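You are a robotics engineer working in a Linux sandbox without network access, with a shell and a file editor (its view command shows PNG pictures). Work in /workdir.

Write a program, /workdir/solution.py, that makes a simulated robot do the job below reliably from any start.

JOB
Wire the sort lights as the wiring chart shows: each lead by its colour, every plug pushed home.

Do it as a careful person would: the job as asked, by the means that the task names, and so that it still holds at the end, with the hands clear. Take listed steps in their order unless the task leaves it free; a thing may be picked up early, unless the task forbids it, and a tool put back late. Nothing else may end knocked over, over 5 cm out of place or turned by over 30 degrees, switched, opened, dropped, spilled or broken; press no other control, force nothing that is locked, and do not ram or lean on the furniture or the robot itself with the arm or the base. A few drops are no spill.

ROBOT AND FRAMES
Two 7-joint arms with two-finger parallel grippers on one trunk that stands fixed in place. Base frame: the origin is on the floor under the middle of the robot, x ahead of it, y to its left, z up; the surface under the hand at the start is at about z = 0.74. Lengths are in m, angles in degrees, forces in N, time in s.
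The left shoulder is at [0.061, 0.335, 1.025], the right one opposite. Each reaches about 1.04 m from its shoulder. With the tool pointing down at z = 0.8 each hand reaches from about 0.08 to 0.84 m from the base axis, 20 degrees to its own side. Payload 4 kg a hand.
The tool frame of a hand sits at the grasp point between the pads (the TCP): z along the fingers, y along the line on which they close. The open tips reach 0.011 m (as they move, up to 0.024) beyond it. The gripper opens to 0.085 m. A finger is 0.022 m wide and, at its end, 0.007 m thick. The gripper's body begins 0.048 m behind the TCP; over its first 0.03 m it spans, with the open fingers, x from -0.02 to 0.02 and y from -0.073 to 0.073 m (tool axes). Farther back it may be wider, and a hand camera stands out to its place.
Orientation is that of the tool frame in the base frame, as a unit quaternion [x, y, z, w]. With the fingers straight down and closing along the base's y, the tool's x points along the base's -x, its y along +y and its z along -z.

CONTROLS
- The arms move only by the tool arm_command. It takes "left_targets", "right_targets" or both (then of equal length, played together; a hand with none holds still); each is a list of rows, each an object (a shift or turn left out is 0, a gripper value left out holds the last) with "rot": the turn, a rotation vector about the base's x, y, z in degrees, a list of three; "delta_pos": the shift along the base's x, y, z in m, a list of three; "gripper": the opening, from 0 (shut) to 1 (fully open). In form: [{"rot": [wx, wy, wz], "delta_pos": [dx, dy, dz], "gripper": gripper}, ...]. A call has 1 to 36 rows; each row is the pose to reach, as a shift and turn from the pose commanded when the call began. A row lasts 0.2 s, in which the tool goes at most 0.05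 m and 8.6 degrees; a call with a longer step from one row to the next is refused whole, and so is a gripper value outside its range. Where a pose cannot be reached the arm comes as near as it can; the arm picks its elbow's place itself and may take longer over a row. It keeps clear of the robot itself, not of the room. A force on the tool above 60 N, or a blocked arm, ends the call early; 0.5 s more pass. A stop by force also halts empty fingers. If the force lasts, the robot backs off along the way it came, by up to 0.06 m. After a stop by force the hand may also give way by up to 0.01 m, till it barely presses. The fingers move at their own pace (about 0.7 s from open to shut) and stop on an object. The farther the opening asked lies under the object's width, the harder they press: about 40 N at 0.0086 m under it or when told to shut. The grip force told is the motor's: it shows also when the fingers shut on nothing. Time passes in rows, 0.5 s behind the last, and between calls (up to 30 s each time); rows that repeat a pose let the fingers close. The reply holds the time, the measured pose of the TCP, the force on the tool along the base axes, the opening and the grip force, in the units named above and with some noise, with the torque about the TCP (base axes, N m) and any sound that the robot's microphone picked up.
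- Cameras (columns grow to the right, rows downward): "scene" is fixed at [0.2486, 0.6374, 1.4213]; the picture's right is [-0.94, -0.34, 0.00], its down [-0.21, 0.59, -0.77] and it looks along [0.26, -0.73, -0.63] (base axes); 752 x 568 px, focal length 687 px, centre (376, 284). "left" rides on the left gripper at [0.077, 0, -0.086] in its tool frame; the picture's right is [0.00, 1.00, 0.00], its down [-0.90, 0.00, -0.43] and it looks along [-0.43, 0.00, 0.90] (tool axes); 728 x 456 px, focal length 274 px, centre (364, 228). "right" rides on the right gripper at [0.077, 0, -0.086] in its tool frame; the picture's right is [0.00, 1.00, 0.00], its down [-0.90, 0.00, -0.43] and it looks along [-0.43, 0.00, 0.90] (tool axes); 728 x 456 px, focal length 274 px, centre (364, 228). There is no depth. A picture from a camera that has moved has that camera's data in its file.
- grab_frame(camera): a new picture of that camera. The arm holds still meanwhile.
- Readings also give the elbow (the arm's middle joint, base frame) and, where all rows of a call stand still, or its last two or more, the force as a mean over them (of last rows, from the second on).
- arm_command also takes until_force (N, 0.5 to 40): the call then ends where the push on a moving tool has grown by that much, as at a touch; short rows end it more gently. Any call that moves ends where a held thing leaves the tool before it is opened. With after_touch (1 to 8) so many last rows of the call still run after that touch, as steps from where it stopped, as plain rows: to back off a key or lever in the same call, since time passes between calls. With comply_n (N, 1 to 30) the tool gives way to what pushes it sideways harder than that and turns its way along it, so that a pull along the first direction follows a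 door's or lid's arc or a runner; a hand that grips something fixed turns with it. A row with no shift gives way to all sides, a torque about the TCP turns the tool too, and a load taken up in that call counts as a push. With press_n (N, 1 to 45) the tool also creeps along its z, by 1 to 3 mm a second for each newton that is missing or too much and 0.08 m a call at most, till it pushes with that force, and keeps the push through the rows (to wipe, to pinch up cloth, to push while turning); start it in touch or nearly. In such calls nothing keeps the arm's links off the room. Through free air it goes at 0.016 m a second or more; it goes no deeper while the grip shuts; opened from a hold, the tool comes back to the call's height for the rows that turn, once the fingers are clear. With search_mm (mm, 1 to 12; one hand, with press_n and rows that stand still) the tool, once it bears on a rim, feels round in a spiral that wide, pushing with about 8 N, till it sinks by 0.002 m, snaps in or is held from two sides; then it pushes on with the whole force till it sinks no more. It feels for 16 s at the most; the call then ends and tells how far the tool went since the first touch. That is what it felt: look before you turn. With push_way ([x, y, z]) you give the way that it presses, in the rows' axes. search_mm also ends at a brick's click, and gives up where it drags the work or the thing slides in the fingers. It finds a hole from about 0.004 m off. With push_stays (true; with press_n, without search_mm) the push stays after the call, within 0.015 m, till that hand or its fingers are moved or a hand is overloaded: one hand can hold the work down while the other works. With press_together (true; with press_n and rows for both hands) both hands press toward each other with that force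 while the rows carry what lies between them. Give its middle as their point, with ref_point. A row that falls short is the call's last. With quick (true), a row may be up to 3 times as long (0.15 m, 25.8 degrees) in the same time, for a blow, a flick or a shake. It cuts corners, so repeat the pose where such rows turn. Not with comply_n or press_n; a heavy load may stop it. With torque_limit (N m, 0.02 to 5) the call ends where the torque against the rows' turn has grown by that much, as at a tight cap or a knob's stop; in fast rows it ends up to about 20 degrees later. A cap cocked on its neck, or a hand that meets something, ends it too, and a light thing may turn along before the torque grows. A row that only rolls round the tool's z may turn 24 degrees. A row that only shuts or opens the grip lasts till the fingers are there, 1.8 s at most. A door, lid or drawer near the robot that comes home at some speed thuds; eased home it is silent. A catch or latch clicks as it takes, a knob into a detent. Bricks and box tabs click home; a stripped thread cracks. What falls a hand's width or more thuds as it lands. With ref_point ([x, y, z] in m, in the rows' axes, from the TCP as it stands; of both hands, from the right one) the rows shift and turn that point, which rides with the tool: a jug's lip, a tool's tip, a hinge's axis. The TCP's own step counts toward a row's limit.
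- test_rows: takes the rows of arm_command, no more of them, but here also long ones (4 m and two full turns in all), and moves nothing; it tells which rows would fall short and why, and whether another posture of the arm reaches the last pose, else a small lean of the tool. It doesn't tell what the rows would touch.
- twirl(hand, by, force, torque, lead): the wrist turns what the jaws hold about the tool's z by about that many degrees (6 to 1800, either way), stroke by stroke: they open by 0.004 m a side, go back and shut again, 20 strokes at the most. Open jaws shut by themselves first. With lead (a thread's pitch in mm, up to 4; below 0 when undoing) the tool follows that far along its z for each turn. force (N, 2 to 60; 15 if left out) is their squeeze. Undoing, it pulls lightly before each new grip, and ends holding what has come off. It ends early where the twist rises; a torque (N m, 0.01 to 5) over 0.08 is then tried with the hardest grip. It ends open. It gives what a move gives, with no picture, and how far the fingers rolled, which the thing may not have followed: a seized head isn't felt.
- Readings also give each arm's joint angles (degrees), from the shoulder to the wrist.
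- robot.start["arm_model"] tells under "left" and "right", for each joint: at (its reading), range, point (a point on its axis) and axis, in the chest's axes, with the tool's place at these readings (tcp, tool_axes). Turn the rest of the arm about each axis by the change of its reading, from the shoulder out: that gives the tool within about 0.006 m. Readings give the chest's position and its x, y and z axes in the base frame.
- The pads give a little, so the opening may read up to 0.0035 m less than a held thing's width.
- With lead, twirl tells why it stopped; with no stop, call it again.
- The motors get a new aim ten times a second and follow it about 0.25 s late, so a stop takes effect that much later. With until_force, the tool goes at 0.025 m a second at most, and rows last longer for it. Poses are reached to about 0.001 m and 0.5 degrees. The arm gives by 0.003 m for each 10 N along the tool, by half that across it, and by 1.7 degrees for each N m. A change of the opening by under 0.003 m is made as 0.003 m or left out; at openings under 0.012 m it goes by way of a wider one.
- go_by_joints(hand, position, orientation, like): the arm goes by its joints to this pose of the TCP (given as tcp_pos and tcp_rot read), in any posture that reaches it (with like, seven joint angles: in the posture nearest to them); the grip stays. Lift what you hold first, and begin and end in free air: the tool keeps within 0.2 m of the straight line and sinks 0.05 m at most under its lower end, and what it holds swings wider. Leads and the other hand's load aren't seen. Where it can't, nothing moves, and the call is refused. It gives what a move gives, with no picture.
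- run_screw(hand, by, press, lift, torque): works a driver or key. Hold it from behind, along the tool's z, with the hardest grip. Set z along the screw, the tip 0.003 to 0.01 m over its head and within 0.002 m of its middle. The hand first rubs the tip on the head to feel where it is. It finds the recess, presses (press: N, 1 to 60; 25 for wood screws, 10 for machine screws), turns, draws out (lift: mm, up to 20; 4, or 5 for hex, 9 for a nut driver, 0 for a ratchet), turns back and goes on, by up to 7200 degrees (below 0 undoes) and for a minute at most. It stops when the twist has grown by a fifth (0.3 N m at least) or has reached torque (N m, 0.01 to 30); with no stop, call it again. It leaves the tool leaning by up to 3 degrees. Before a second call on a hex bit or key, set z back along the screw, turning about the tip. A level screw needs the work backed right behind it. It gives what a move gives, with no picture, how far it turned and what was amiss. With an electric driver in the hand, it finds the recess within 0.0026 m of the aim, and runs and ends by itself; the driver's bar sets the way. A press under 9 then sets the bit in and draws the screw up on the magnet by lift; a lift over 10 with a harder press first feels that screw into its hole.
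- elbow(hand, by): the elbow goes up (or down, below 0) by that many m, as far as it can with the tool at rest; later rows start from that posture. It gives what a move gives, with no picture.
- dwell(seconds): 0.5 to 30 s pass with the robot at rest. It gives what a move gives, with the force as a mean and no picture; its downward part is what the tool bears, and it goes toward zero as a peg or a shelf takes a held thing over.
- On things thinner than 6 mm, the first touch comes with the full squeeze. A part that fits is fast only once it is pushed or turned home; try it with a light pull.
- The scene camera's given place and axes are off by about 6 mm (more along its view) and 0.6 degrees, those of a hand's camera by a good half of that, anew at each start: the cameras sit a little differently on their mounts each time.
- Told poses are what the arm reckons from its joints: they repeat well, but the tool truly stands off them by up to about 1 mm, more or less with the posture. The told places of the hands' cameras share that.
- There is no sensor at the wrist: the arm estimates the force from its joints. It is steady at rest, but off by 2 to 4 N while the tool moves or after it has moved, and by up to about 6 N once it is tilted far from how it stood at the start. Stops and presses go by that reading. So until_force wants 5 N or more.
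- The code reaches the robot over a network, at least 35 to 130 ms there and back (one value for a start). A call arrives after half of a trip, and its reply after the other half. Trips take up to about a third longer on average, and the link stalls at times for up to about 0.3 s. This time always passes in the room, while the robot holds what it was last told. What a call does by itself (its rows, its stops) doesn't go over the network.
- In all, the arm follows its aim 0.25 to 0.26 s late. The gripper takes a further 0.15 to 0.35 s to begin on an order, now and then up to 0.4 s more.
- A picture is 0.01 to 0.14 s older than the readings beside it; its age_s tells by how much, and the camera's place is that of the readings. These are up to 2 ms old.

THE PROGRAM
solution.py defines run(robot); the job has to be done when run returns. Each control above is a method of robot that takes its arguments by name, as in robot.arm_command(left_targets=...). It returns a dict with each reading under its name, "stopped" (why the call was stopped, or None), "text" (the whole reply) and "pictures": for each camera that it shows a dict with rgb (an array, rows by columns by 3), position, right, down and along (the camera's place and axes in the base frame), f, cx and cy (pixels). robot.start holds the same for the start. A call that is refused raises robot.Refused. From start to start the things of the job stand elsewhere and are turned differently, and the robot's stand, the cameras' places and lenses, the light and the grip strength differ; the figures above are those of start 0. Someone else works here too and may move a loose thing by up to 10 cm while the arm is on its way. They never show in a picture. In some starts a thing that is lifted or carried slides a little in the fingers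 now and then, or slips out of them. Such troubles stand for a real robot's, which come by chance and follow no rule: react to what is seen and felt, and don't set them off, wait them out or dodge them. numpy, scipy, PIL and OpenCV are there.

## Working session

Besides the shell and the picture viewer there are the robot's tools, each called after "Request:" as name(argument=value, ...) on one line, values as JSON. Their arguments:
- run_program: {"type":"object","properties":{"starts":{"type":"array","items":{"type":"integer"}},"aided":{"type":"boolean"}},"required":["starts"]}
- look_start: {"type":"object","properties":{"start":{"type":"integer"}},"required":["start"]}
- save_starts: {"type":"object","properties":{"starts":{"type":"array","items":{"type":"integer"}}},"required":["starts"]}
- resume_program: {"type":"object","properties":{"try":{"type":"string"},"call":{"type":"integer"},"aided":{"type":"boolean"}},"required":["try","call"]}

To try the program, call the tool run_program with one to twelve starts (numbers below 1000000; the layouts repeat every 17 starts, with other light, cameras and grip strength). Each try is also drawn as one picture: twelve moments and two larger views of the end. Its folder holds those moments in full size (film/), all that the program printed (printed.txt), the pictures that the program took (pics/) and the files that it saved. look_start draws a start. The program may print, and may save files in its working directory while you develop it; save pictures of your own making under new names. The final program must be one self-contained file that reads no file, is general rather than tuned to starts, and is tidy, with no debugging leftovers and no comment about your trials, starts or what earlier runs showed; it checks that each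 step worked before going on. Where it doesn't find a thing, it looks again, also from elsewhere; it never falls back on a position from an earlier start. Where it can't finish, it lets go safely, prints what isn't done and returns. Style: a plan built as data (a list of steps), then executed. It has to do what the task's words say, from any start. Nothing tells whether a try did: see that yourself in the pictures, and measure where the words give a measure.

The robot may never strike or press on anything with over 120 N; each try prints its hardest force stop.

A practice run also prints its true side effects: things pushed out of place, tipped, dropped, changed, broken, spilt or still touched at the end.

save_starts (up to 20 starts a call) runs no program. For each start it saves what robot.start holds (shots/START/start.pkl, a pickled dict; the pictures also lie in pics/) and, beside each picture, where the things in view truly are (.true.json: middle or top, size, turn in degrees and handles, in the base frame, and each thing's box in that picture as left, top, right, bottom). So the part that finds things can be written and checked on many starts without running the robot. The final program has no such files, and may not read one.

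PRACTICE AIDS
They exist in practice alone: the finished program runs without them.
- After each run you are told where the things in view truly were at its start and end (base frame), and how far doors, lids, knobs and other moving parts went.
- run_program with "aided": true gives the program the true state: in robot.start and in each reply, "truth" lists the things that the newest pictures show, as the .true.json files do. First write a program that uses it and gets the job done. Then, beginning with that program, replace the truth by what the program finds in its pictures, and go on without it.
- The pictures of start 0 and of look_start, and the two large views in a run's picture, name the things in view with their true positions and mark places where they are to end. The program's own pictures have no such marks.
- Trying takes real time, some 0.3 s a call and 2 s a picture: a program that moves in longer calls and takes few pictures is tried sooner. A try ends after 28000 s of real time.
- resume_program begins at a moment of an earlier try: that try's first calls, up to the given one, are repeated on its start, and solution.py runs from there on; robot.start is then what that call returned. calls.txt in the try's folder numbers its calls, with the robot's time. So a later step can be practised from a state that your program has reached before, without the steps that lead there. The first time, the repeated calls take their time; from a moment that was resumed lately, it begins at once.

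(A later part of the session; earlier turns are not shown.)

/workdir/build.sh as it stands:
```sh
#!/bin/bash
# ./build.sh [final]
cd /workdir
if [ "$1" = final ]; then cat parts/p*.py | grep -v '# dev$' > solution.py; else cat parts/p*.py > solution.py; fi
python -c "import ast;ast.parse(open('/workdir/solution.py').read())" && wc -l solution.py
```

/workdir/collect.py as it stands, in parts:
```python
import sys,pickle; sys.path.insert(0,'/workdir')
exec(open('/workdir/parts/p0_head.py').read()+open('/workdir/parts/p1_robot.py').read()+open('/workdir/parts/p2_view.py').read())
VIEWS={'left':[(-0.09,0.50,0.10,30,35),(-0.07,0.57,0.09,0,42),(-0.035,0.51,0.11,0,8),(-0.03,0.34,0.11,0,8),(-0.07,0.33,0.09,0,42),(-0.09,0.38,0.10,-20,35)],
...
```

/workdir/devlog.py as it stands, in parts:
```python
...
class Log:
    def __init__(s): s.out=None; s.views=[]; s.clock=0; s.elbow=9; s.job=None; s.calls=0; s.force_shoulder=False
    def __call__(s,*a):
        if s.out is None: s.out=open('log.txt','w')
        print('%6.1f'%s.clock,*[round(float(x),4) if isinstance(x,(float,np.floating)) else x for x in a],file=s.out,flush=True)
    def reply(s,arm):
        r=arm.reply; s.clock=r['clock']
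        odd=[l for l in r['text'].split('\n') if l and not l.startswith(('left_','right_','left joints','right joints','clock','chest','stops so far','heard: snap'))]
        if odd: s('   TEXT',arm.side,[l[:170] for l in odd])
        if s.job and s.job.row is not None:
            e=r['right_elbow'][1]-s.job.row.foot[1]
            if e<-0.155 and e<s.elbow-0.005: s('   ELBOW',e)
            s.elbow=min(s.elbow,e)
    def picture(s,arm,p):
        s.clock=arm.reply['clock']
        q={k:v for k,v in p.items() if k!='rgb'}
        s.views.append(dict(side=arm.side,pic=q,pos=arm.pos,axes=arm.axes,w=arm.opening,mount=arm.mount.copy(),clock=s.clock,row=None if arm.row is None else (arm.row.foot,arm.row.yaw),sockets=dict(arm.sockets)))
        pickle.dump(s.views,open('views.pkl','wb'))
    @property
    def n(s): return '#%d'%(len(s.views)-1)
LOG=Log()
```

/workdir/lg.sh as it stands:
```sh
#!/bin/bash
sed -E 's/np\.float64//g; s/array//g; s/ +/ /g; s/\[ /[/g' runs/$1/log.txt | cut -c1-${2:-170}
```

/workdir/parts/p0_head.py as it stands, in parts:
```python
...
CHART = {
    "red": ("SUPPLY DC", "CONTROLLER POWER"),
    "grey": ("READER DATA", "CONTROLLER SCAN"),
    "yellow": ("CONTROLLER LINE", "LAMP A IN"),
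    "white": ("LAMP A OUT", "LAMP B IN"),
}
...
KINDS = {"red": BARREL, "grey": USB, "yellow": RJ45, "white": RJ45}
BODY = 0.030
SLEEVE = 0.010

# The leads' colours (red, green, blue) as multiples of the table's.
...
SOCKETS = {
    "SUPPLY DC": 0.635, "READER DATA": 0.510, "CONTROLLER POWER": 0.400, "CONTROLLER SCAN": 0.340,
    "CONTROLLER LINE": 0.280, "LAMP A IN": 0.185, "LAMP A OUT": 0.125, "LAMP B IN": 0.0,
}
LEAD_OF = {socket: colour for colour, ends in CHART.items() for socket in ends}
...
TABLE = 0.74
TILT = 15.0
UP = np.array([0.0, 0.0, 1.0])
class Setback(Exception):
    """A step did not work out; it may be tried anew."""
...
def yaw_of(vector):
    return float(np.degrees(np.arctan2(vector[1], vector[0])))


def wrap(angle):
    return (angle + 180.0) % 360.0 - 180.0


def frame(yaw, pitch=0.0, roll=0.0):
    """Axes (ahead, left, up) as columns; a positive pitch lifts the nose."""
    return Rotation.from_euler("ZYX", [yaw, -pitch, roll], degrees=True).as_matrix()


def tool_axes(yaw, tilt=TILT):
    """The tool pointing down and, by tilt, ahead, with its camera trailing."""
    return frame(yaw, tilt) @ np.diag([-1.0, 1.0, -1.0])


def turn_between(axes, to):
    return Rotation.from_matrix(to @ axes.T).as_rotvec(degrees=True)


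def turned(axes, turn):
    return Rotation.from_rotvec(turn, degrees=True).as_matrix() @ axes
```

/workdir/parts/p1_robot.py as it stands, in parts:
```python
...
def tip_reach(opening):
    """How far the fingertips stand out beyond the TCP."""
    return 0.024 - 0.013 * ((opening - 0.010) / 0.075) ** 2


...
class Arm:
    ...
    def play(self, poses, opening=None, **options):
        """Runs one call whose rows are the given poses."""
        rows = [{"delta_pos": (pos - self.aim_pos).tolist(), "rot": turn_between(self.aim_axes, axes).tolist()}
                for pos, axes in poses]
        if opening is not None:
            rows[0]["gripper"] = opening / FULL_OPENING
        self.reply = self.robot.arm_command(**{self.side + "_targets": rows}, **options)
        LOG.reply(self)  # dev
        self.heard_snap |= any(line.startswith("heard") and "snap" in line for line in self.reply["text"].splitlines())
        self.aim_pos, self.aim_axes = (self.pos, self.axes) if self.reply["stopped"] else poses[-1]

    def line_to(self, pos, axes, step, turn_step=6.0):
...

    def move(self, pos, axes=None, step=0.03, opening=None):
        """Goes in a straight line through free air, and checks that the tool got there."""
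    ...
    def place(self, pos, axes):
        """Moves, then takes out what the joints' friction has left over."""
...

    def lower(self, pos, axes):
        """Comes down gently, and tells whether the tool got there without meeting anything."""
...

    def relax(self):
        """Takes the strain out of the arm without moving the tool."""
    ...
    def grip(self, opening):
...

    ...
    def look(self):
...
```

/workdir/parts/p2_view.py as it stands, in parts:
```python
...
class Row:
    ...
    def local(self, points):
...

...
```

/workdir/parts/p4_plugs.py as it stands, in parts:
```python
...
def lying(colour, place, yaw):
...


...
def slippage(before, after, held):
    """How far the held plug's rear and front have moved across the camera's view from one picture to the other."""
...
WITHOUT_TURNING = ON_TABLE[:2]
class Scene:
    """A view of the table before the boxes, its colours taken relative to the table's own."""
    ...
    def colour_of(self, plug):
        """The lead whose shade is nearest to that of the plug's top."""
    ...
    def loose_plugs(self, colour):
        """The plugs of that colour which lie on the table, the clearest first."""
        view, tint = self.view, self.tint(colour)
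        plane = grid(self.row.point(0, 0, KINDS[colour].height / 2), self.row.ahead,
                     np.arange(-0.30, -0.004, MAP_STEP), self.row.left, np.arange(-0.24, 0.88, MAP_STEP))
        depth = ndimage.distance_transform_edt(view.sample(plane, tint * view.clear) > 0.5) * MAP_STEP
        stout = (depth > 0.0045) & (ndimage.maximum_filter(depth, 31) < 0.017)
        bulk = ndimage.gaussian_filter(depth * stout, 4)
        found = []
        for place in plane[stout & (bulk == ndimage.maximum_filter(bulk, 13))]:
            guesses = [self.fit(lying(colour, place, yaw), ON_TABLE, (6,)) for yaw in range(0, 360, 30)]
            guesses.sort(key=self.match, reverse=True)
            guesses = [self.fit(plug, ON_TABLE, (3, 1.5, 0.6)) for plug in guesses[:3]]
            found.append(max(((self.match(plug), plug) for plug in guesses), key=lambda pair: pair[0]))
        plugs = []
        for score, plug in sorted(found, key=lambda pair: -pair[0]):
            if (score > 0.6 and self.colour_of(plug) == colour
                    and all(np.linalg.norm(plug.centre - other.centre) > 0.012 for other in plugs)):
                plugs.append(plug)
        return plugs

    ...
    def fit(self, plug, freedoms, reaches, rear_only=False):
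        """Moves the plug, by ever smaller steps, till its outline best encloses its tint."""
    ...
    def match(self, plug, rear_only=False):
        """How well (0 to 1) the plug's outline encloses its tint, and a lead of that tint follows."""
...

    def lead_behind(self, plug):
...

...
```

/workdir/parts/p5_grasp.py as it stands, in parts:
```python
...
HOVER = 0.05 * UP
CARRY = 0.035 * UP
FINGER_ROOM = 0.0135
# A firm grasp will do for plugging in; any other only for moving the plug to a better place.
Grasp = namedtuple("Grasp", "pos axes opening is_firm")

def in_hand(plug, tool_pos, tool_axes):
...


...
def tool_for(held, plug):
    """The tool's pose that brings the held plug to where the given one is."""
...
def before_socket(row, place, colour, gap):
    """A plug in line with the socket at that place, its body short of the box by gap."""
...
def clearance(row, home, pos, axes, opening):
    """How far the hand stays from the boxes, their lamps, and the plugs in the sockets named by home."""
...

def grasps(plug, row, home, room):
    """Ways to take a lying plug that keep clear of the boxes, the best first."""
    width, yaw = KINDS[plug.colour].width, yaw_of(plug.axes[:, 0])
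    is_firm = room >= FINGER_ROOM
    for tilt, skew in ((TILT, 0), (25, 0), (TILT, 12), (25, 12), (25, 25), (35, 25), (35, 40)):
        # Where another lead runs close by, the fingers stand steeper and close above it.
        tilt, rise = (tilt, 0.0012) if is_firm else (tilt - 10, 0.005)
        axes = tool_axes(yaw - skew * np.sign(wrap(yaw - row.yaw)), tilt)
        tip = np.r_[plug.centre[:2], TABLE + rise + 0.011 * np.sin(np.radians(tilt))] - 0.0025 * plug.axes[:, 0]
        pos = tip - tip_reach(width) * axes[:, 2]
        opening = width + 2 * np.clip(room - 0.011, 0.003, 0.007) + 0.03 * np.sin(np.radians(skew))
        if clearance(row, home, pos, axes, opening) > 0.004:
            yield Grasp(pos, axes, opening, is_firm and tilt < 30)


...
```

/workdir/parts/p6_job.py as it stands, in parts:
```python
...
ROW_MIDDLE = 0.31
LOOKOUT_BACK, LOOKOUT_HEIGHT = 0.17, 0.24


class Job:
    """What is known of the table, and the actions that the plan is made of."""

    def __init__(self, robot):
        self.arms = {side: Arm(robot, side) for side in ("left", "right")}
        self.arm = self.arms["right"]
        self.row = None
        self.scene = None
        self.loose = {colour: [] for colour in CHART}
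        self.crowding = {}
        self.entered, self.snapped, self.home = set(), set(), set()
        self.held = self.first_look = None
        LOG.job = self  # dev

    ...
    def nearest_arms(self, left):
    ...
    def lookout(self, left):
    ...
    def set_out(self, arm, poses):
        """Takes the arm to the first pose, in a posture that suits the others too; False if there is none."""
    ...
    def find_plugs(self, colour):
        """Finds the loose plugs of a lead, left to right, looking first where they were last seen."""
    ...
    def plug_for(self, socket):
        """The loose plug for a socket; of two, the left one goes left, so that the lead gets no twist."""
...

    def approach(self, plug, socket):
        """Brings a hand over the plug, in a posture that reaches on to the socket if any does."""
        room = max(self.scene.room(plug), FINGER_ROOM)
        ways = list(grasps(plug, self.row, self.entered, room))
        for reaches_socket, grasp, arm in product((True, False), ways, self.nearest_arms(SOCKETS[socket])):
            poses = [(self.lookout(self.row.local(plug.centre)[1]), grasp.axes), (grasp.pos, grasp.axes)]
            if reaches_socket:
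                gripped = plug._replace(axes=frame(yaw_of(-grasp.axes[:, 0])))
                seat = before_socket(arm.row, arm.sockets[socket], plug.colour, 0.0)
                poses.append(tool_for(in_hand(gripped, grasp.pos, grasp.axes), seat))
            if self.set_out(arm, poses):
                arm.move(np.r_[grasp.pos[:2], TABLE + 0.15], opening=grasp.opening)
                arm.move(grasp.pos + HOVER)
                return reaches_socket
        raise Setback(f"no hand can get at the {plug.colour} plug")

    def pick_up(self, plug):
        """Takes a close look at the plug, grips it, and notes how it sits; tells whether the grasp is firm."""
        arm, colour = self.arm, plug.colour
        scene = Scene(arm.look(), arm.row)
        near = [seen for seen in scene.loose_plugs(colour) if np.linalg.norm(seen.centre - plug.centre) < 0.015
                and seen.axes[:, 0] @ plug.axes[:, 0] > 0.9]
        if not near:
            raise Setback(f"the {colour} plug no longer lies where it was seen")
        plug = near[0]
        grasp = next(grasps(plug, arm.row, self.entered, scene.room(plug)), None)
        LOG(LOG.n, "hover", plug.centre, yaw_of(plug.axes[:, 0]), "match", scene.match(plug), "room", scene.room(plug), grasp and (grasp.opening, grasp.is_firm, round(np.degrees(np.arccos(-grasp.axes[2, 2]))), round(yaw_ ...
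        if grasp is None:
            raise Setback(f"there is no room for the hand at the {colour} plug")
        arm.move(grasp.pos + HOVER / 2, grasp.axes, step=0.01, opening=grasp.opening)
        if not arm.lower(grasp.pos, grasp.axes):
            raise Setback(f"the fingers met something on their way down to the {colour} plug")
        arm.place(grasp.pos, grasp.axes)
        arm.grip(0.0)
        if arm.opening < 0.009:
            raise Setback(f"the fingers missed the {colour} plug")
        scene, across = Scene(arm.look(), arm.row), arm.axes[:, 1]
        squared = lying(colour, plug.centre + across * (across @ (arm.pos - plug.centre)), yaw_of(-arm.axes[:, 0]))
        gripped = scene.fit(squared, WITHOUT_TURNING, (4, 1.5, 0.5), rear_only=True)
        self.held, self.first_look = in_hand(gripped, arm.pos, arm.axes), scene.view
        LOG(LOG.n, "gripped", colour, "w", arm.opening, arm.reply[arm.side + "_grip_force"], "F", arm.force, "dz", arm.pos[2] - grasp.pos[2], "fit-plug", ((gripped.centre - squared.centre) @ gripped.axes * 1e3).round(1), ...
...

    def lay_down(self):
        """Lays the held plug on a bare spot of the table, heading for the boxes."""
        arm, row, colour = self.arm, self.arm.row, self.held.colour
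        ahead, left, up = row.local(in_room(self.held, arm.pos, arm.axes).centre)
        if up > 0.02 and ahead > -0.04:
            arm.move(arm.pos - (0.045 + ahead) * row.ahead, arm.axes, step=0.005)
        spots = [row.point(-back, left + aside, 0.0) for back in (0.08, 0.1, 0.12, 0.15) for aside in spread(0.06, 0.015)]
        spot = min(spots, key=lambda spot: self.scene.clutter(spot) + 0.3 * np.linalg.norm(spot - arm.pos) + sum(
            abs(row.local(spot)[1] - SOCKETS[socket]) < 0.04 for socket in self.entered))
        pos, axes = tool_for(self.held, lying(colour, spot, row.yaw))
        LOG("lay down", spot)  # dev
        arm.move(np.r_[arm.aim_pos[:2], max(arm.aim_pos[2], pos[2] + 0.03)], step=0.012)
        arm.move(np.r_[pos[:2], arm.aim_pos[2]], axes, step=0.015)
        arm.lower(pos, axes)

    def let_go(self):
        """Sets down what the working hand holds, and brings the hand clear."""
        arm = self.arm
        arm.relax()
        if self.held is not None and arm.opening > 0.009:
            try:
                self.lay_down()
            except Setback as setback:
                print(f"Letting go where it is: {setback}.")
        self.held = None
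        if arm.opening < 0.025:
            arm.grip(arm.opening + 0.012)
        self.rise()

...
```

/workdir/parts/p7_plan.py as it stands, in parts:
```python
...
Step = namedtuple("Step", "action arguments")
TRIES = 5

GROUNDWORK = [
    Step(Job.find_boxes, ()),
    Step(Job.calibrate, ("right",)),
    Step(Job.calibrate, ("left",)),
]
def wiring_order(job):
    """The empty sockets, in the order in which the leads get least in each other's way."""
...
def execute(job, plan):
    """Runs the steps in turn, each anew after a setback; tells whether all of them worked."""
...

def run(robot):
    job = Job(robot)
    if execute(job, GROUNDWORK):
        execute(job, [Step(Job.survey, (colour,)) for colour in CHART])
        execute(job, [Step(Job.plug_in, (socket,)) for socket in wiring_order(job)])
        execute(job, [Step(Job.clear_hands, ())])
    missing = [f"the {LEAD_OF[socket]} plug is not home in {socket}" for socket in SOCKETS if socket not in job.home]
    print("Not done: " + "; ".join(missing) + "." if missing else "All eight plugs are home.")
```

View /workdir/v/a.png

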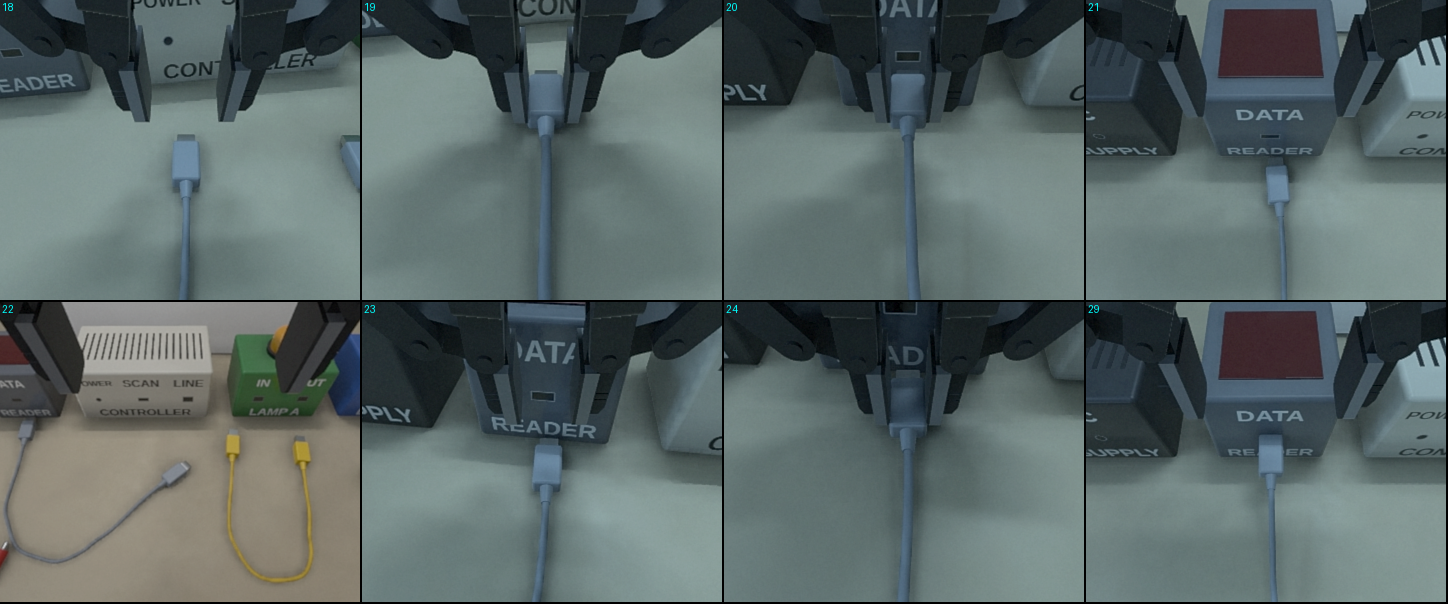

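```bash
cd /workdir && python - <<'E'
p='parts/p0_head.py'; s=open(p).read()
s=s.replace("SLEEVE = 0.010\n","SLEEVE, SLEEVE_WIDTH = 0.010, 0.007\n")
open(p,'w').write(s)

p='parts/p4_plugs.py'; s=open(p).read()
s=s.replace("""            if (score > 0.6 and self.colour_of(plug) == colour
""","""            if (score > 0.6 and self.row.local(plug.centre)[0] < -0.005 and self.colour_of(plug) == colour
""")
open(p,'w').write(s)

p='parts/p5_grasp.py'; s=open(p).read()
s=s.replace('''Grasp = namedtuple("Grasp", "pos axes opening is_firm")''','''Grasp = namedtuple("Grasp", "pos axes opening width is_firm")''')
a=s.index("def grasps(")
s=s[:a]+'''def sleeve_pose(plug, tips_below):
    """The pose that has the fingers upright on the sleeve, their front edges just behind the body."""
    ahead = plug.axes[:, 0]
    return (plug.centre - (BODY / 2 + 0.0015 + 0.011) * ahead + (tip_reach(SLEEVE_WIDTH) - tips_below) * UP,
            tool_axes(yaw_of(ahead), 0))


def grasps(plug, row, home, room, by_sleeve):
    """Ways to take a lying plug that keep clear of the boxes, the best first.

    The body gives the truer hold. On the sleeve the fingers push against the body's rear, so they cannot slide.
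    """
    kind, yaw = KINDS[plug.colour], yaw_of(plug.axes[:, 0])
    has_room = room >= FINGER_ROOM
    if by_sleeve and has_room:
        pos, axes = sleeve_pose(plug, kind.height / 2 - 0.001)
        if clearance(row, home, pos, axes, 0.022) > 0.004:
            yield Grasp(pos, axes, 0.022, SLEEVE_WIDTH, True)
    for tilt, skew in ((TILT, 0), (25, 0), (TILT, 12), (25, 12), (25, 25), (35, 25), (35, 40)):
        # Where another lead runs close by, the fingers stand steeper and close above it.
        tilt, rise = (tilt, 0.0012) if has_room else (tilt - 10, 0.005)
        axes = tool_axes(yaw - skew * np.sign(wrap(yaw - row.yaw)), tilt)
        tip = np.r_[plug.centre[:2], TABLE + rise + 0.011 * np.sin(np.radians(tilt))] - 0.0025 * plug.axes[:, 0]
        pos = tip - tip_reach(kind.width) * axes[:, 2]
        opening = kind.width + 2 * np.clip(room - 0.011, 0.003, 0.007) + 0.03 * np.sin(np.radians(skew))
        if clearance(row, home, pos, axes, opening) > 0.004:
            yield Grasp(pos, axes, opening, kind.width, has_room and tilt < 30 and not by_sleeve)
'''
open(p,'w').write(s)

p='parts/p6_job.py'; s=open(p).read()
s=s.replace('''LOOKOUT_BACK, LOOKOUT_HEIGHT = 0.17, 0.24
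''','''LOOKOUT_BACK, LOOKOUT_HEIGHT = 0.17, 0.24

# Where a plug's nose is offered to its socket, one after the other: (left, up) from the place that was seen.
PROBES = 0.002 * np.array([(0, 0), (0, 1), (0, -1), (1, 0), (-1, 0), (1, 1), (-1, 1), (1, -1), (-1, -1)])
''')
s=s.replace('''        self.entered, self.snapped, self.home = set(), set(), set()
''','''        self.entered, self.snapped, self.home, self.stiff = set(), set(), set(), set()
''')
a=s.index("    def approach(self, plug, socket):")
b=s.index("    def lay_down(self):")
s=s[:a]+'''    def approach(self, plug, socket):
        """Brings a hand over the plug, in a posture that reaches on to the socket if any does."""
        room = max(self.scene.room(plug), FINGER_ROOM)
        ways = list(grasps(plug, self.row, self.entered, room, socket in self.stiff))
        for reaches_socket, grasp, arm in product((True, False), ways, self.nearest_arms(SOCKETS[socket])):
            poses = [(self.lookout(self.row.local(plug.centre)[1]), grasp.axes), (grasp.pos, grasp.axes)]
            if reaches_socket:
                gripped = plug._replace(axes=frame(yaw_of(-grasp.axes[:, 0])))
                seat = before_socket(arm.row, arm.sockets[socket], plug.colour, 0.0)
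                poses.append(tool_for(in_hand(gripped, grasp.pos, grasp.axes), seat))
            if self.set_out(arm, poses):
                arm.move(np.r_[grasp.pos[:2], TABLE + 0.15], opening=max(grasp.opening, 0.03))
                arm.move(grasp.pos + HOVER)
                return reaches_socket
        raise Setback(f"no hand can get at the {plug.colour} plug")

    def pick_up(self, plug, by_sleeve):
        """Takes a close look at the plug, grips it, and notes how it sits; tells whether the grasp is firm."""
        arm, colour = self.arm, plug.colour
        scene = Scene(arm.look(), arm.row)
        near = [seen for seen in scene.loose_plugs(colour) if np.linalg.norm(seen.centre - plug.centre) < 0.015
                and seen.axes[:, 0] @ plug.axes[:, 0] > 0.9]
        if not near:
            raise Setback(f"the {colour} plug no longer lies where it was seen")
        plug = near[0]
        grasp = next(grasps(plug, arm.row, self.entered, scene.room(plug), by_sleeve), None)
        LOG(LOG.n, "hover", plug.centre, yaw_of(plug.axes[:, 0]), "match", scene.match(plug), "room", scene.room(plug), grasp and (grasp.opening, grasp.is_firm, round(np.degrees(np.arccos(min(1, -grasp.axes[2, 2])))), round(yaw_of(-grasp.axes[:, 0]))), np.round(arm.joints))  # dev
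        if grasp is None:
            raise Setback(f"there is no room for the hand at the {colour} plug")
        arm.move(grasp.pos + HOVER / 2, grasp.axes, step=0.01, opening=grasp.opening)
        if not arm.lower(grasp.pos, grasp.axes):
            raise Setback(f"the fingers met something on their way down to the {colour} plug")
        arm.place(grasp.pos, grasp.axes)
        arm.grip(0.0)
        if arm.opening < SLEEVE_WIDTH - 0.002:
            raise Setback(f"the fingers missed the {colour} plug")
        scene, across = Scene(arm.look(), arm.row), arm.axes[:, 1]
        gripped = lying(colour, plug.centre + across * (across @ (arm.pos - plug.centre)), yaw_of(-arm.axes[:, 0]))
        squared = gripped  # dev
        is_firm = grasp.is_firm and abs(arm.opening - grasp.width) < 0.0012
        if grasp.width > SLEEVE_WIDTH:
            gripped = scene.fit(gripped, WITHOUT_TURNING, (4, 1.5, 0.5), rear_only=True)
            is_firm = is_firm and scene.match(gripped, rear_only=True) > 0.45
        self.held, self.first_look = in_hand(gripped, arm.pos, arm.axes), scene.view
        LOG(LOG.n, "gripped", colour, "w", arm.opening, arm.reply[arm.side + "_grip_force"], "F", arm.force, "dz", arm.pos[2] - grasp.pos[2], "fit-plug", ((gripped.centre - squared.centre) @ gripped.axes * 1e3).round(1), "in hand", (self.held.centre * 1e3).round(1), scene.match(gripped, True))  # dev
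        return is_firm

    def check_hold(self):
        """Sees whether the plug has shifted in the fingers."""
        arm, colour = self.arm, self.held.colour
        shifts = slippage(self.first_look, arm.look(), self.held)
        LOG(LOG.n, "hold", np.round(shifts, 2).tolist(), "w", arm.opening)  # dev
        is_seen = self.first_look.opening > SLEEVE_WIDTH + 0.002
        if abs(arm.opening - self.first_look.opening) > 0.002 or (is_seen and abs(shifts[0][0]) > 6):
            raise Setback(f"the {colour} plug has slipped in the fingers")

    def enter(self, socket):
        """Carries the plug to the socket and brings its nose into the opening; gives the tool's pose for home."""
        arm, row, colour = self.arm, self.arm.row, self.held.colour
        nose = KINDS[colour].nose
        home_pos, axes = tool_for(self.held, before_socket(row, arm.sockets[socket], colour, 0.0))
        at_mouth = home_pos - nose * row.ahead

        def depth():
            return (arm.pos - at_mouth) @ row.ahead

        standoff = at_mouth - 0.015 * row.ahead
        arm.move(np.r_[arm.aim_pos[:2], (standoff + CARRY)[2]], step=0.012)
        arm.move(standoff + CARRY, axes, step=0.015)
        arm.move(standoff, step=0.012)
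        self.check_hold()
        for left, up in PROBES:
            start = at_mouth - 0.003 * row.ahead + left * row.left + up * UP
            start = start + LOG.offset(socket)  # dev
            arm.place(start, axes)
            arm.heard_snap = False
            arm.play(arm.line_to(arm.aim_pos + 0.010 * row.ahead, arm.aim_axes, 0.0015))
            for _ in range(3):
                LOG("   probe", left, up, ((arm.pos - at_mouth) * 1e3).round(1), arm.force)  # dev
                if depth() > 0.003 or -arm.force @ row.ahead > 12:
                    break
                arm.play([(arm.aim_pos + 0.0015 * row.ahead, arm.aim_axes)] * 2)
            LOG("entered", left, up, ((arm.pos - at_mouth) * 1e3).round(1), "F", arm.force)  # dev
            if depth() > 0.0018:
                self.entered.add(socket)
                return home_pos, axes
            arm.move(start, axes, step=0.003)
        raise Setback(f"the {colour} plug did not find its way into {socket}")

    def push(self, socket, home_pos, axes):
        """Pushes in small steps, holding the tool on its line and bearing, till the plug snaps home.

        It also ends when the hand has gone past where it should be, since the plug then slides in the fingers.
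        """
        arm, way = self.arm, self.arm.row.ahead
        line = arm.pos
        for _ in range(40):
            is_last = arm.heard_snap
            steer = 0.8 * (line - arm.pos) + 0.0001 * (arm.force - np.clip(arm.force, -4, 4))
            arm.play([(arm.aim_pos + steer + (0.002 - steer @ way) * way,
                       turned(arm.aim_axes, turn_between(arm.axes, axes)))])
            LOG("   push", ((arm.pos - home_pos) * 1e3).round(1), turn_between(axes, arm.axes).round(1), arm.force)  # dev
            if LOG.force_shoulder and arm.opening > 0.009 and not arm.heard_snap and -arm.force @ way > 8: break  # dev
            if is_last or arm.reply["stopped"] or -arm.force @ way > 50 or (arm.pos - home_pos) @ way > 0.004:
                break
        LOG("pushed", arm.heard_snap, ((arm.pos - home_pos) * 1e3).round(1), "F", arm.force)  # dev
        if arm.heard_snap:
            self.snapped.add(socket)

    def release(self):
        arm = self.arm
        arm.relax()
        self.held = None
        arm.grip(arm.opening + 0.012)
        arm.move(arm.pos + HOVER, arm.axes, step=0.012)

    def push_from_behind(self, socket, plug):
        """Pushes a plug that already stands in its socket, with the fingers on its sleeve."""
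        arm = self.arm
        pos, axes = sleeve_pose(plug, 0.008)
        arm.move(pos + HOVER / 2, axes, step=0.012, opening=0.022)
        if not arm.lower(pos, axes):
            raise Setback(f"the fingers met something behind the plug in {socket}")
        arm.place(pos, axes)
        arm.grip(0.0)
        LOG("sleeve", arm.opening, arm.force)  # dev
        if not 0.002 < arm.opening < 0.011:
            raise Setback(f"the fingers missed the sleeve of the plug in {socket}")
        arm.heard_snap = False
        self.push(socket, sleeve_pose(before_socket(arm.row, arm.sockets[socket], plug.colour, 0.0), 0.008)[0], axes)
        self.release()

    def go_to_socket(self, socket):
        for arm in self.nearest_arms(SOCKETS[socket]):
            seat = before_socket(arm.row, arm.sockets[socket], LEAD_OF[socket], 0.0)
            pos, axes = seat.centre - 0.005 * arm.row.ahead + 0.09 * UP, tool_axes(arm.row.yaw, 0)
            poses = [(self.lookout(SOCKETS[socket]), axes), (pos, axes), sleeve_pose(seat, 0.008)]
            if (self.arm is arm and np.linalg.norm(arm.pos - pos) < 0.06) or self.set_out(arm, poses):
                return arm.move(pos, axes, opening=0.06)
        raise Setback(f"no hand can reach {socket}")

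    def see_plug_in(self, socket):
        """Looks down at a socket: the plug that stands in it, or None, and how far its body is off the box."""
        self.go_to_socket(socket)
        arm, colour = self.arm, LEAD_OF[socket]
        scene = Scene(arm.look(), arm.row)
        seat, halfway = (before_socket(arm.row, arm.sockets[socket], colour, gap) for gap in (0.0, 0.003))
        plug = scene.fit(halfway, WITHOUT_TURNING, (5, 1.5, 0.5), rear_only=True)
        gap, aside, _ = (seat.centre - plug.centre) @ seat.axes
        LOG(LOG.n, "seat", socket, ((plug.centre - seat.centre) * 1e3).round(1), scene.match(plug, True), scene.match(plug), scene.lead_behind(plug))  # dev
        if scene.match(plug, rear_only=True) > 0.5 and gap < 0.008 and abs(aside) < 0.003:
            return plug, gap
        self.entered.discard(socket)
        self.snapped.discard(socket)
        return None, None

    def inspect(self, socket):
        """Makes sure that the plug is home, with a push from behind if need be; False if the socket is empty."""
        self.home.discard(socket)
        plug, gap = self.see_plug_in(socket)
        if plug is not None and (socket not in self.snapped or gap > 0.003):
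            self.snapped.discard(socket)
            self.push_from_behind(socket, plug)
            plug, gap = self.see_plug_in(socket)
        if plug is None:
            return False
        if gap > (0.003 if socket in self.snapped else 0.0015):
            raise Setback(f"the {plug.colour} plug has not gone home in {socket}")
        self.snapped.add(socket)
        self.home.add(socket)
        return True

    def plug_in(self, socket):
        colour = LEAD_OF[socket]
        if socket in self.entered and self.inspect(socket):
            return
        self.find_plugs(colour)
        plug = self.plug_for(socket)
        reaches_socket = self.approach(plug, socket)
        if not (self.pick_up(plug, socket in self.stiff) and reaches_socket):
            raise Setback(f"the {colour} plug has to be laid in a better place first")
        self.push(socket, *self.enter(socket))
        if socket not in self.snapped:
            self.stiff ^= {socket}
            raise Setback(f"the {colour} plug did not snap into {socket}")
        self.loose[colour] = [other for other in self.loose[colour] if other is not plug]
        self.release()
        if not self.inspect(socket):
            raise Setback(f"the {colour} plug has not stayed in {socket}")

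'''+s[b:]
s=s.replace("if self.held is not None and arm.opening > 0.009:","if self.held is not None and arm.opening > 0.002:")
open(p,'w').write(s)

p='devlog.py'; s=open(p).read()
s=s.replace("    @property\n    def n","    def offset(s,socket):\n        return np.array(s.offsets.get(socket,(0,0,0)))*1e-3\n    offsets={}\n    @property\n    def n")
open(p,'w').write(s)
E
cat >> devlog.py <<'E'
LOG.force_shoulder=True
E
./build.sh
```

```text
1195 solution.py
```

Request:
run_program(starts=[36])

```text
start 36: the program ran to its end; ended at 915 s after 708 calls; force stops 0; side effects: none; picture: runs/015_start36/film.png
truly, at the start (base frame, m): red lead middle [0.526, 0.277, 0.743]; red plug middle [0.634, 0.346, 0.746], turned -93.0 degrees; red plug middle [0.625, 0.196, 0.746], turned -93.0 degrees; grey lead middle [0.539, 0.08, 0.743]; grey plug middle [0.639, 0.135, 0.745], turned -90.0 degrees; grey plug middle [0.639, 0.025, 0.745], turned -90.0 degrees; yellow lead middle [0.539, -0.128, 0.743]; yellow plug middle [0.647, -0.106, 0.747], turned -103.0 degrees; yellow plug middle [0.628, -0.194, 0.747], turned -103.0 degrees; white lead middle [0.536, -0.32, 0.743]; white plug middle [0.633, -0.261, 0.747], turned -85.0 degrees; white plug middle [0.642, -0.361, 0.747], turned -85.0 degrees
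truly, at the end (base frame, m): red lead middle [0.596, 0.122, 0.764]; red plug middle [0.685, 0.24, 0.78], turned -90.0 degrees; red plug middle [0.685, 0.005, 0.781], turned -89.0 degrees; grey lead middle [0.592, 0.031, 0.76]; grey plug middle [0.684, 0.115, 0.78], turned -90.0 degrees; grey plug middle [0.684, -0.055, 0.78], turned -91.0 degrees; yellow lead middle [0.589, -0.162, 0.761]; yellow plug middle [0.686, -0.115, 0.78], turned -90.0 degrees; yellow plug middle [0.686, -0.21, 0.78], turned -90.0 degrees; white lead middle [0.589, -0.332, 0.761]; white plug middle [0.686, -0.27, 0.78], turned -90.0 degrees; white plug middle [0.686, -0.395, 0.78], turned -90.0 degrees
truly, parts that move: desk lamp switch slides from 0 (shut) to 2 (open) mm: -0 at the start, -0 to -0 on the way, -0 at the end
plug_in LAMP B IN: the white plug did not snap into LAMP B IN.
plug_in LAMP B IN: the white plug has to be laid in a better place first.
plug_in LAMP A OUT: the white plug did not snap into LAMP A OUT.
plug_in CONTROLLER LINE: the yellow plug did not snap into CONTROLLER LINE.
plug_in LAMP A IN: the yellow plug did not snap into LAMP A IN.
plug_in READER DATA: the grey plug did not snap into READER DATA.
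plug_in CONTROLLER SCAN: the grey plug did not snap into CONTROLLER SCAN.
plug_in SUPPLY DC: the red plug did not snap into SUPPLY DC.
plug_in CONTROLLER POWER: the red plug did not snap into CONTROLLER POWER.
All eight plugs are home.
```

```bash
cd /workdir && sed -i '/^LOG.force_shoulder=True/d' devlog.py && ./lg.sh 015_start36 150 | grep -E 'hover|gripped|hold|entered|pushed|seat|SHORT|TEXT|ELBOW|SETBACK|order|lay' | cut -d' ' -f3- | head -90
```

```text
order ('white', 'yellow', 'grey', 'red') 0.0 {'red': [[], []], 'grey': [[], []], 'yellow': [[], []], 'white': [[], []]}
#18 hover [0.6404 -0.3609 0.747 ] 6.0 match 0.7959 room 0.03 ((0.031), True, 15, 6) [22. 48. 45. 96. -55. 44. -126.]
#19 gripped white w 0.0168 31.6 F [0.7 0. -0.4] dz 0.0005 fit-plug [0.8 -0.2 0. ] in hand [-3.5 -0.2 22.2] 0.852
#20 hold [[0.0, 0.64, 0.64], [0.0, 0.95, 0.95]] w 0.0168
entered 0.0 0.0 [4.9 -0.4 -0.2] F [-5.3 -0.5 0.2]
pushed False [-4.5 -0.3 -0.2] F [-11.5 1.5 2.3]
SETBACK the white plug did not snap into LAMP B IN
lay down [0.6205 -0.44 0.7401]
#21 seat LAMP B IN [-3.5 -3.5 0. ] 0.0856 0.0282 0.2113
#23 hover [0.6203 -0.4397 0.747 ] -10.5 match 0.8099 room 0.0035 ((0.023), np.False_, 5, -10) [20. 58. 62. 85. -54. 69. -141.]
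#24 gripped white w 0.0172 31.8 F [0.8 1.8 -0.6] dz 0.0001 fit-plug [0.3 -0.3 0. ] in hand [-2.8 -0.3 23.2] 0.7878
SETBACK the white plug has to be laid in a better place first
lay down [0.6205 -0.3949 0.7401]
#26 hover [0.6203 -0.3941 0.747 ] 0.6 match 0.8034 room 0.03 (0.022, True, 0, 1) [17. 51. 44. 86. -39. 59. -142.]
#27 gripped white w 0.0072 30.9 F [-0.7 2.3 0.6] dz 0.0001 fit-plug [0. 0. 0.] in hand [-27.3 0. 18.1] 0.1857
#28 hold [[0.0, 0.88, 0.88], [0.0, 0.97, 0.97]] w 0.0072
entered 0.0 0.0 [3.7 -0.2 -0.9] F [-6.1 3.6 1.7]
pushed True [-0.9 -0.5 -0.8] F [-12.2 0.2 0. ]
#29 seat LAMP B IN [-1.2 -0.3 0. ] 0.6472 0.5114 0.9822
#31 hover [0.6325 -0.2633 0.747 ] 16.5 match 0.7649 room 0.03 ((0.031), True, 15, 16) [39. 53. 59. 97. -67. 53. -117.]
#32 gripped white w 0.0168 31.7 F [0. 0.7 -0.9] dz -0.0 fit-plug [1.3 -0. 0. ] in hand [-4.4 0. 22. ] 0.8977
#33 hold [[0.0, 0.66, 0.66], [0.0, 0.93, 0.93]] w 0.0168
entered 0.0 0.0 [5. -0.2 -0.1] F [-5. 1.4 -1. ]
pushed False [-5.3 -0.3 -0.1] F [-8.6 0.3 1.6]
SETBACK the white plug did not snap into LAMP A OUT
lay down [0.6203 -0.3151 0.7401]
#34 seat LAMP A OUT [-8.8 4.5 0. ] 0.0636 0.0698 0.1847
#36 hover [0.6206 -0.3139 0.747 ] 3.6 match 0.7017 room 0.03 (0.022, True, 0, 4) [-28. 59. -58. 84. 53. 67. 144.]
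#37 gripped white w 0.0072 31.1 F [-0.1 -1.1 0.6] dz 0.0002 fit-plug [0. 0. 0.] in hand [-27.2 0. 18.1] 0.2511
#38 hold [[0.0, 0.86, 0.86], [0.0, 0.98, 0.98]] w 0.0072
entered 0.0 0.0 [3.6 -0.3 -0.5] F [-7.2 0.6 1.4]
pushed True [-0.3 -0.5 0. ] F [-21. 1.6 2.9]
#39 seat LAMP A OUT [-0.5 -0.2 0. ] 0.7364 0.857 0.9999
#41 hover [0.6464 -0.1053 0.747 ] -12.6 match 0.9279 room 0.03 ((0.031), True, 15, -13) [14. 49. -20. 81. 36. 45. 118.]
#42 gripped yellow w 0.0168 31.7 F [-1.3 0.4 -2.4] dz -0.0001 fit-plug [0. 0. 0.] in hand [-3.3 0. 21.6] 0.9542
#43 hold [[0.0, 0.77, 0.77], [0.0, 0.96, 0.96]] w 0.0168
entered 0.0 0.0 [4.1 0.3 0.2] F [-4.3 -1.2 -1. ]
pushed False [-4.9 0.2 0. ] F [-8.7 -0.7 0.2]
SETBACK the yellow plug did not snap into CONTROLLER LINE
lay down [0.6199 -0.0546 0.7401]
#44 seat CONTROLLER LINE [3.7 -2.3 0. ] 0.0047 0.0033 0.0075
#46 hover [0.6202 -0.0556 0.747 ] 3.0 match 0.87 room 0.03 (0.022, True, 0, 3) [16. 54. -22. 69. 21. 61. 143.]
#47 gripped yellow w 0.0072 31.2 F [-0.8 0.7 -0.1] dz -0.0001 fit-plug [0. 0. 0.] in hand [-27.5 -0. 18. ] 0.3085
#48 hold [[0.0, 0.81, 0.81], [0.0, 0.98, 0.98]] w 0.0072
entered 0.0 0.0 [4.2 -0.1 -0.1] F [-7.1 1. 1.7]
pushed True [0.2 0.1 -0.1] F [-15.9 0. -0.6]
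#49 seat CONTROLLER LINE [0.7 -0.3 0. ] 0.8578 0.8298 1.0
#51 hover [0.6272 -0.1935 0.747 ] -11.1 match 0.9204 room 0.03 ((0.031), True, 15, -11) [-5. 49. -38. 92. 54. 46. 110.]
#52 gripped yellow w 0.0168 31.9 F [-1. -3. -0.1] dz -0.0001 fit-plug [0. 0. 0.] in hand [-3.3 -0. 21.6] 0.9457
#53 hold [[0.0, 0.77, 0.77], [0.0, 0.93, 0.93]] w 0.0168
entered 0.0 0.0 [4.5 -0.1 0.3] F [-6.4 1.2 0.4]
pushed False [-5.3 -0.2 0.1] F [-8.9 0.2 0.1]
SETBACK the yellow plug did not snap into LAMP A IN
lay down [0.5801 -0.1648 0.7401]
#54 seat LAMP A IN [-4.3 -3.8 0. ] 0.0022 0.0003 0.0051
#56 hover [0.592 -0.1779 0.747 ] -29.1 match 0.8869 room 0.03 (0.022, True, 0, -29) [-4. 51. -40. 85. 37. 57. 106.]
#57 gripped yellow w 0.0076 31.5 F [-1. -0.4 -1.4] dz 0.0002 fit-plug [0. 0. 0.] in hand [-27.2 -0. 18.1] 0.2935
#58 hold [[0.0, 0.73, 0.73], [0.0, 0.96, 0.96]] w 0.0076
entered 0.0 0.0 [4.2 -0.1 0.5] F [-7.8 0.6 2.4]
pushed True [0.4 0.1 0.6] F [-19.7 -1.5 0.8]
#59 seat LAMP A IN [0.7 -0.5 0. ] 0.8648 0.8249 1.0
#61 hover [0.6403 0.1359 0.7455] 0.0 match 0.8322 room 0.03 ((0.031), True, 15, 0) [0. 51. -38. 86. 52. 46. 120.]
#62 gripped grey w 0.0168 32.0 F [0.2 0.4 0.1] dz 0.0002 fit-plug [0.7 0.5 0. ] in hand [-3.5 0.5 23.5] 0.7924
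#63 hold [[0.0, 0.61, 0.61], [0.0, 0.71, 0.71]] w 0.0168
entered 0.0 0.0 [3.4 -0.2 -0. ] F [-7.3 3.3 2.4]
pushed False [-5.4 -0.4 -0.2] F [-10.6 3.9 3.7]
SETBACK the grey plug did not snap into READER DATA
lay down [0.6199 0.0701 0.7399]
#64 seat READER DATA [-4. -3.3 0. ] 0.0267 0.0281 0.0739
#66 hover [0.6191 0.0698 0.7455] -3.9 match 0.8032 room 0.03 (0.022, True, 0, -4) [15. 53. -22. 71. 21. 60. 145.]
#67 gripped grey w 0.0076 30.9 F [0.6 -0.1 -0.1] dz -0.0004 fit-plug [0. 0. 0.] in hand [-27.3 0. 19.1] 0.2682
#68 hold [[0.0, 0.78, 0.78], [-7.0, 0.92, 0.88]] w 0.0076
entered 0.0 0.0 [3.3 -0.9 -2.5] F [-11.7 0.9 1.8]
pushed True [0.8 -0.3 -0.3] F [-28.1 3.3 5.7]
#69 seat READER DATA [1. 0.2 0. ] 0.8175 0.6871 0.9992
#71 hover [0.6404 0.0253 0.7455] 8.4 match 0.8724 room 0.03 ((0.031), True, 15, 8) [33. 51. 1. 73. 12. 45. 131.]
#72 gripped grey w 0.0168 31.6 F [-0.4 0.6 0.5] dz -0.0 fit-plug [0.5 0.3 0. ] in hand [-3.6 0.3 23.3] 0.8473
#73 hold [[0.0, 0.68, 0.68], [0.0, 0.59, 0.59]] w 0.0168
entered 0.0 0.0 [3.5 0.3 -0. ] F [-7.5 2. 4.1]
pushed False [-5.3 0.4 -0.1] F [-8.8 1.7 3.7]
SETBACK the grey plug did not snap into CONTROLLER SCAN
lay down [0.5499 -0.0094 0.7399]
#74 seat CONTROLLER SCAN [-6.2 -2.3 0. ] 0.053 0.051 0.1307
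#76 hover [0.5539 -0.0119 0.7455] -39.3 match 0.8174 room 0.03 (0.022, True, 0, -39) [24. 52. -22. 74. 20. 58. 91.]
#77 gripped grey w 0.0076 31.6 F [0.8 -0.6 -0.9] dz -0.0002 fit-plug [0. 0. 0.] in hand [-27.1 0. 19.4] 0.1416
#78 hold [[4.0, 0.67, 0.61], [0.0, 0.95, 0.95]] w 0.0076
entered 0.0 0.0 [3.6 0.3 0.3] F [-7.9 1.4 1.4]
pushed True [0.9 0.7 -0. ] F [-13.2 1.6 -3.1]
#79 seat CONTROLLER SCAN [0.3 0.5 0. ] 0.8009 0.7516 0.9938
#81 hover [0.6344 0.3458 0.7465] -3.6 match 0.9871 room 0.03 ((0.027), True, 15, -4) [-34. 54. -55. 95. 63. 47. 138.]
```

```bash
cd /workdir && python - <<'E'
p='parts/p7_plan.py'; s=open(p).read()
s=s.replace("TRIES = 5\n","TRIES, ROUNDS = 5, 3\n")
a=s.index("def run(robot):")
s=s[:a]+'''def run(robot):
    job = Job(robot)
    if execute(job, GROUNDWORK):
        for _ in range(ROUNDS):
            execute(job, [Step(Job.survey, (colour,)) for colour, ends in CHART.items() if set(ends) - job.entered])
            execute(job, [Step(Job.plug_in, (socket,)) for socket in wiring_order(job)])
            execute(job, [Step(Job.inspect, (socket,)) for socket in SOCKETS if socket in job.home])
            if job.home == set(SOCKETS):
                break
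    if job.row is not None:
        execute(job, [Step(Job.clear_hands, ())])
    missing = [f"the {LEAD_OF[socket]} plug is not home in {socket}" for socket in SOCKETS if socket not in job.home]
    print("Not done: " + "; ".join(missing) + "." if missing else "All eight plugs are home.")
'''
open(p,'w').write(s)
p='parts/p1_robot.py'; s=open(p).read()
s=s.replace('''        self.reply = self.robot.arm_command(**{self.side + "_targets": rows}, **options)
''','''        try:
            self.reply = self.robot.arm_command(**{self.side + "_targets": rows}, **options)
        except self.robot.Refused as refusal:
            raise Setback(f"the {self.side} arm cannot make its move: {refusal}") from None
''')
open(p,'w').write(s)
E
./build.sh; cat > sm.sh <<'E'
#!/bin/bash
# summary of odd events of runs with a prefix
for r in runs/$1*; do echo "== ${r#runs/}"; ./lg.sh ${r#runs/} ${2:-170} | grep -E 'SHORT|TEXT|ELBOW|SETBACK|order|entered .*0\.002' | cut -d' ' -f2- ; done; python st.py $1
E
chmod +x sm.sh
```

```text
1203 solution.py
```

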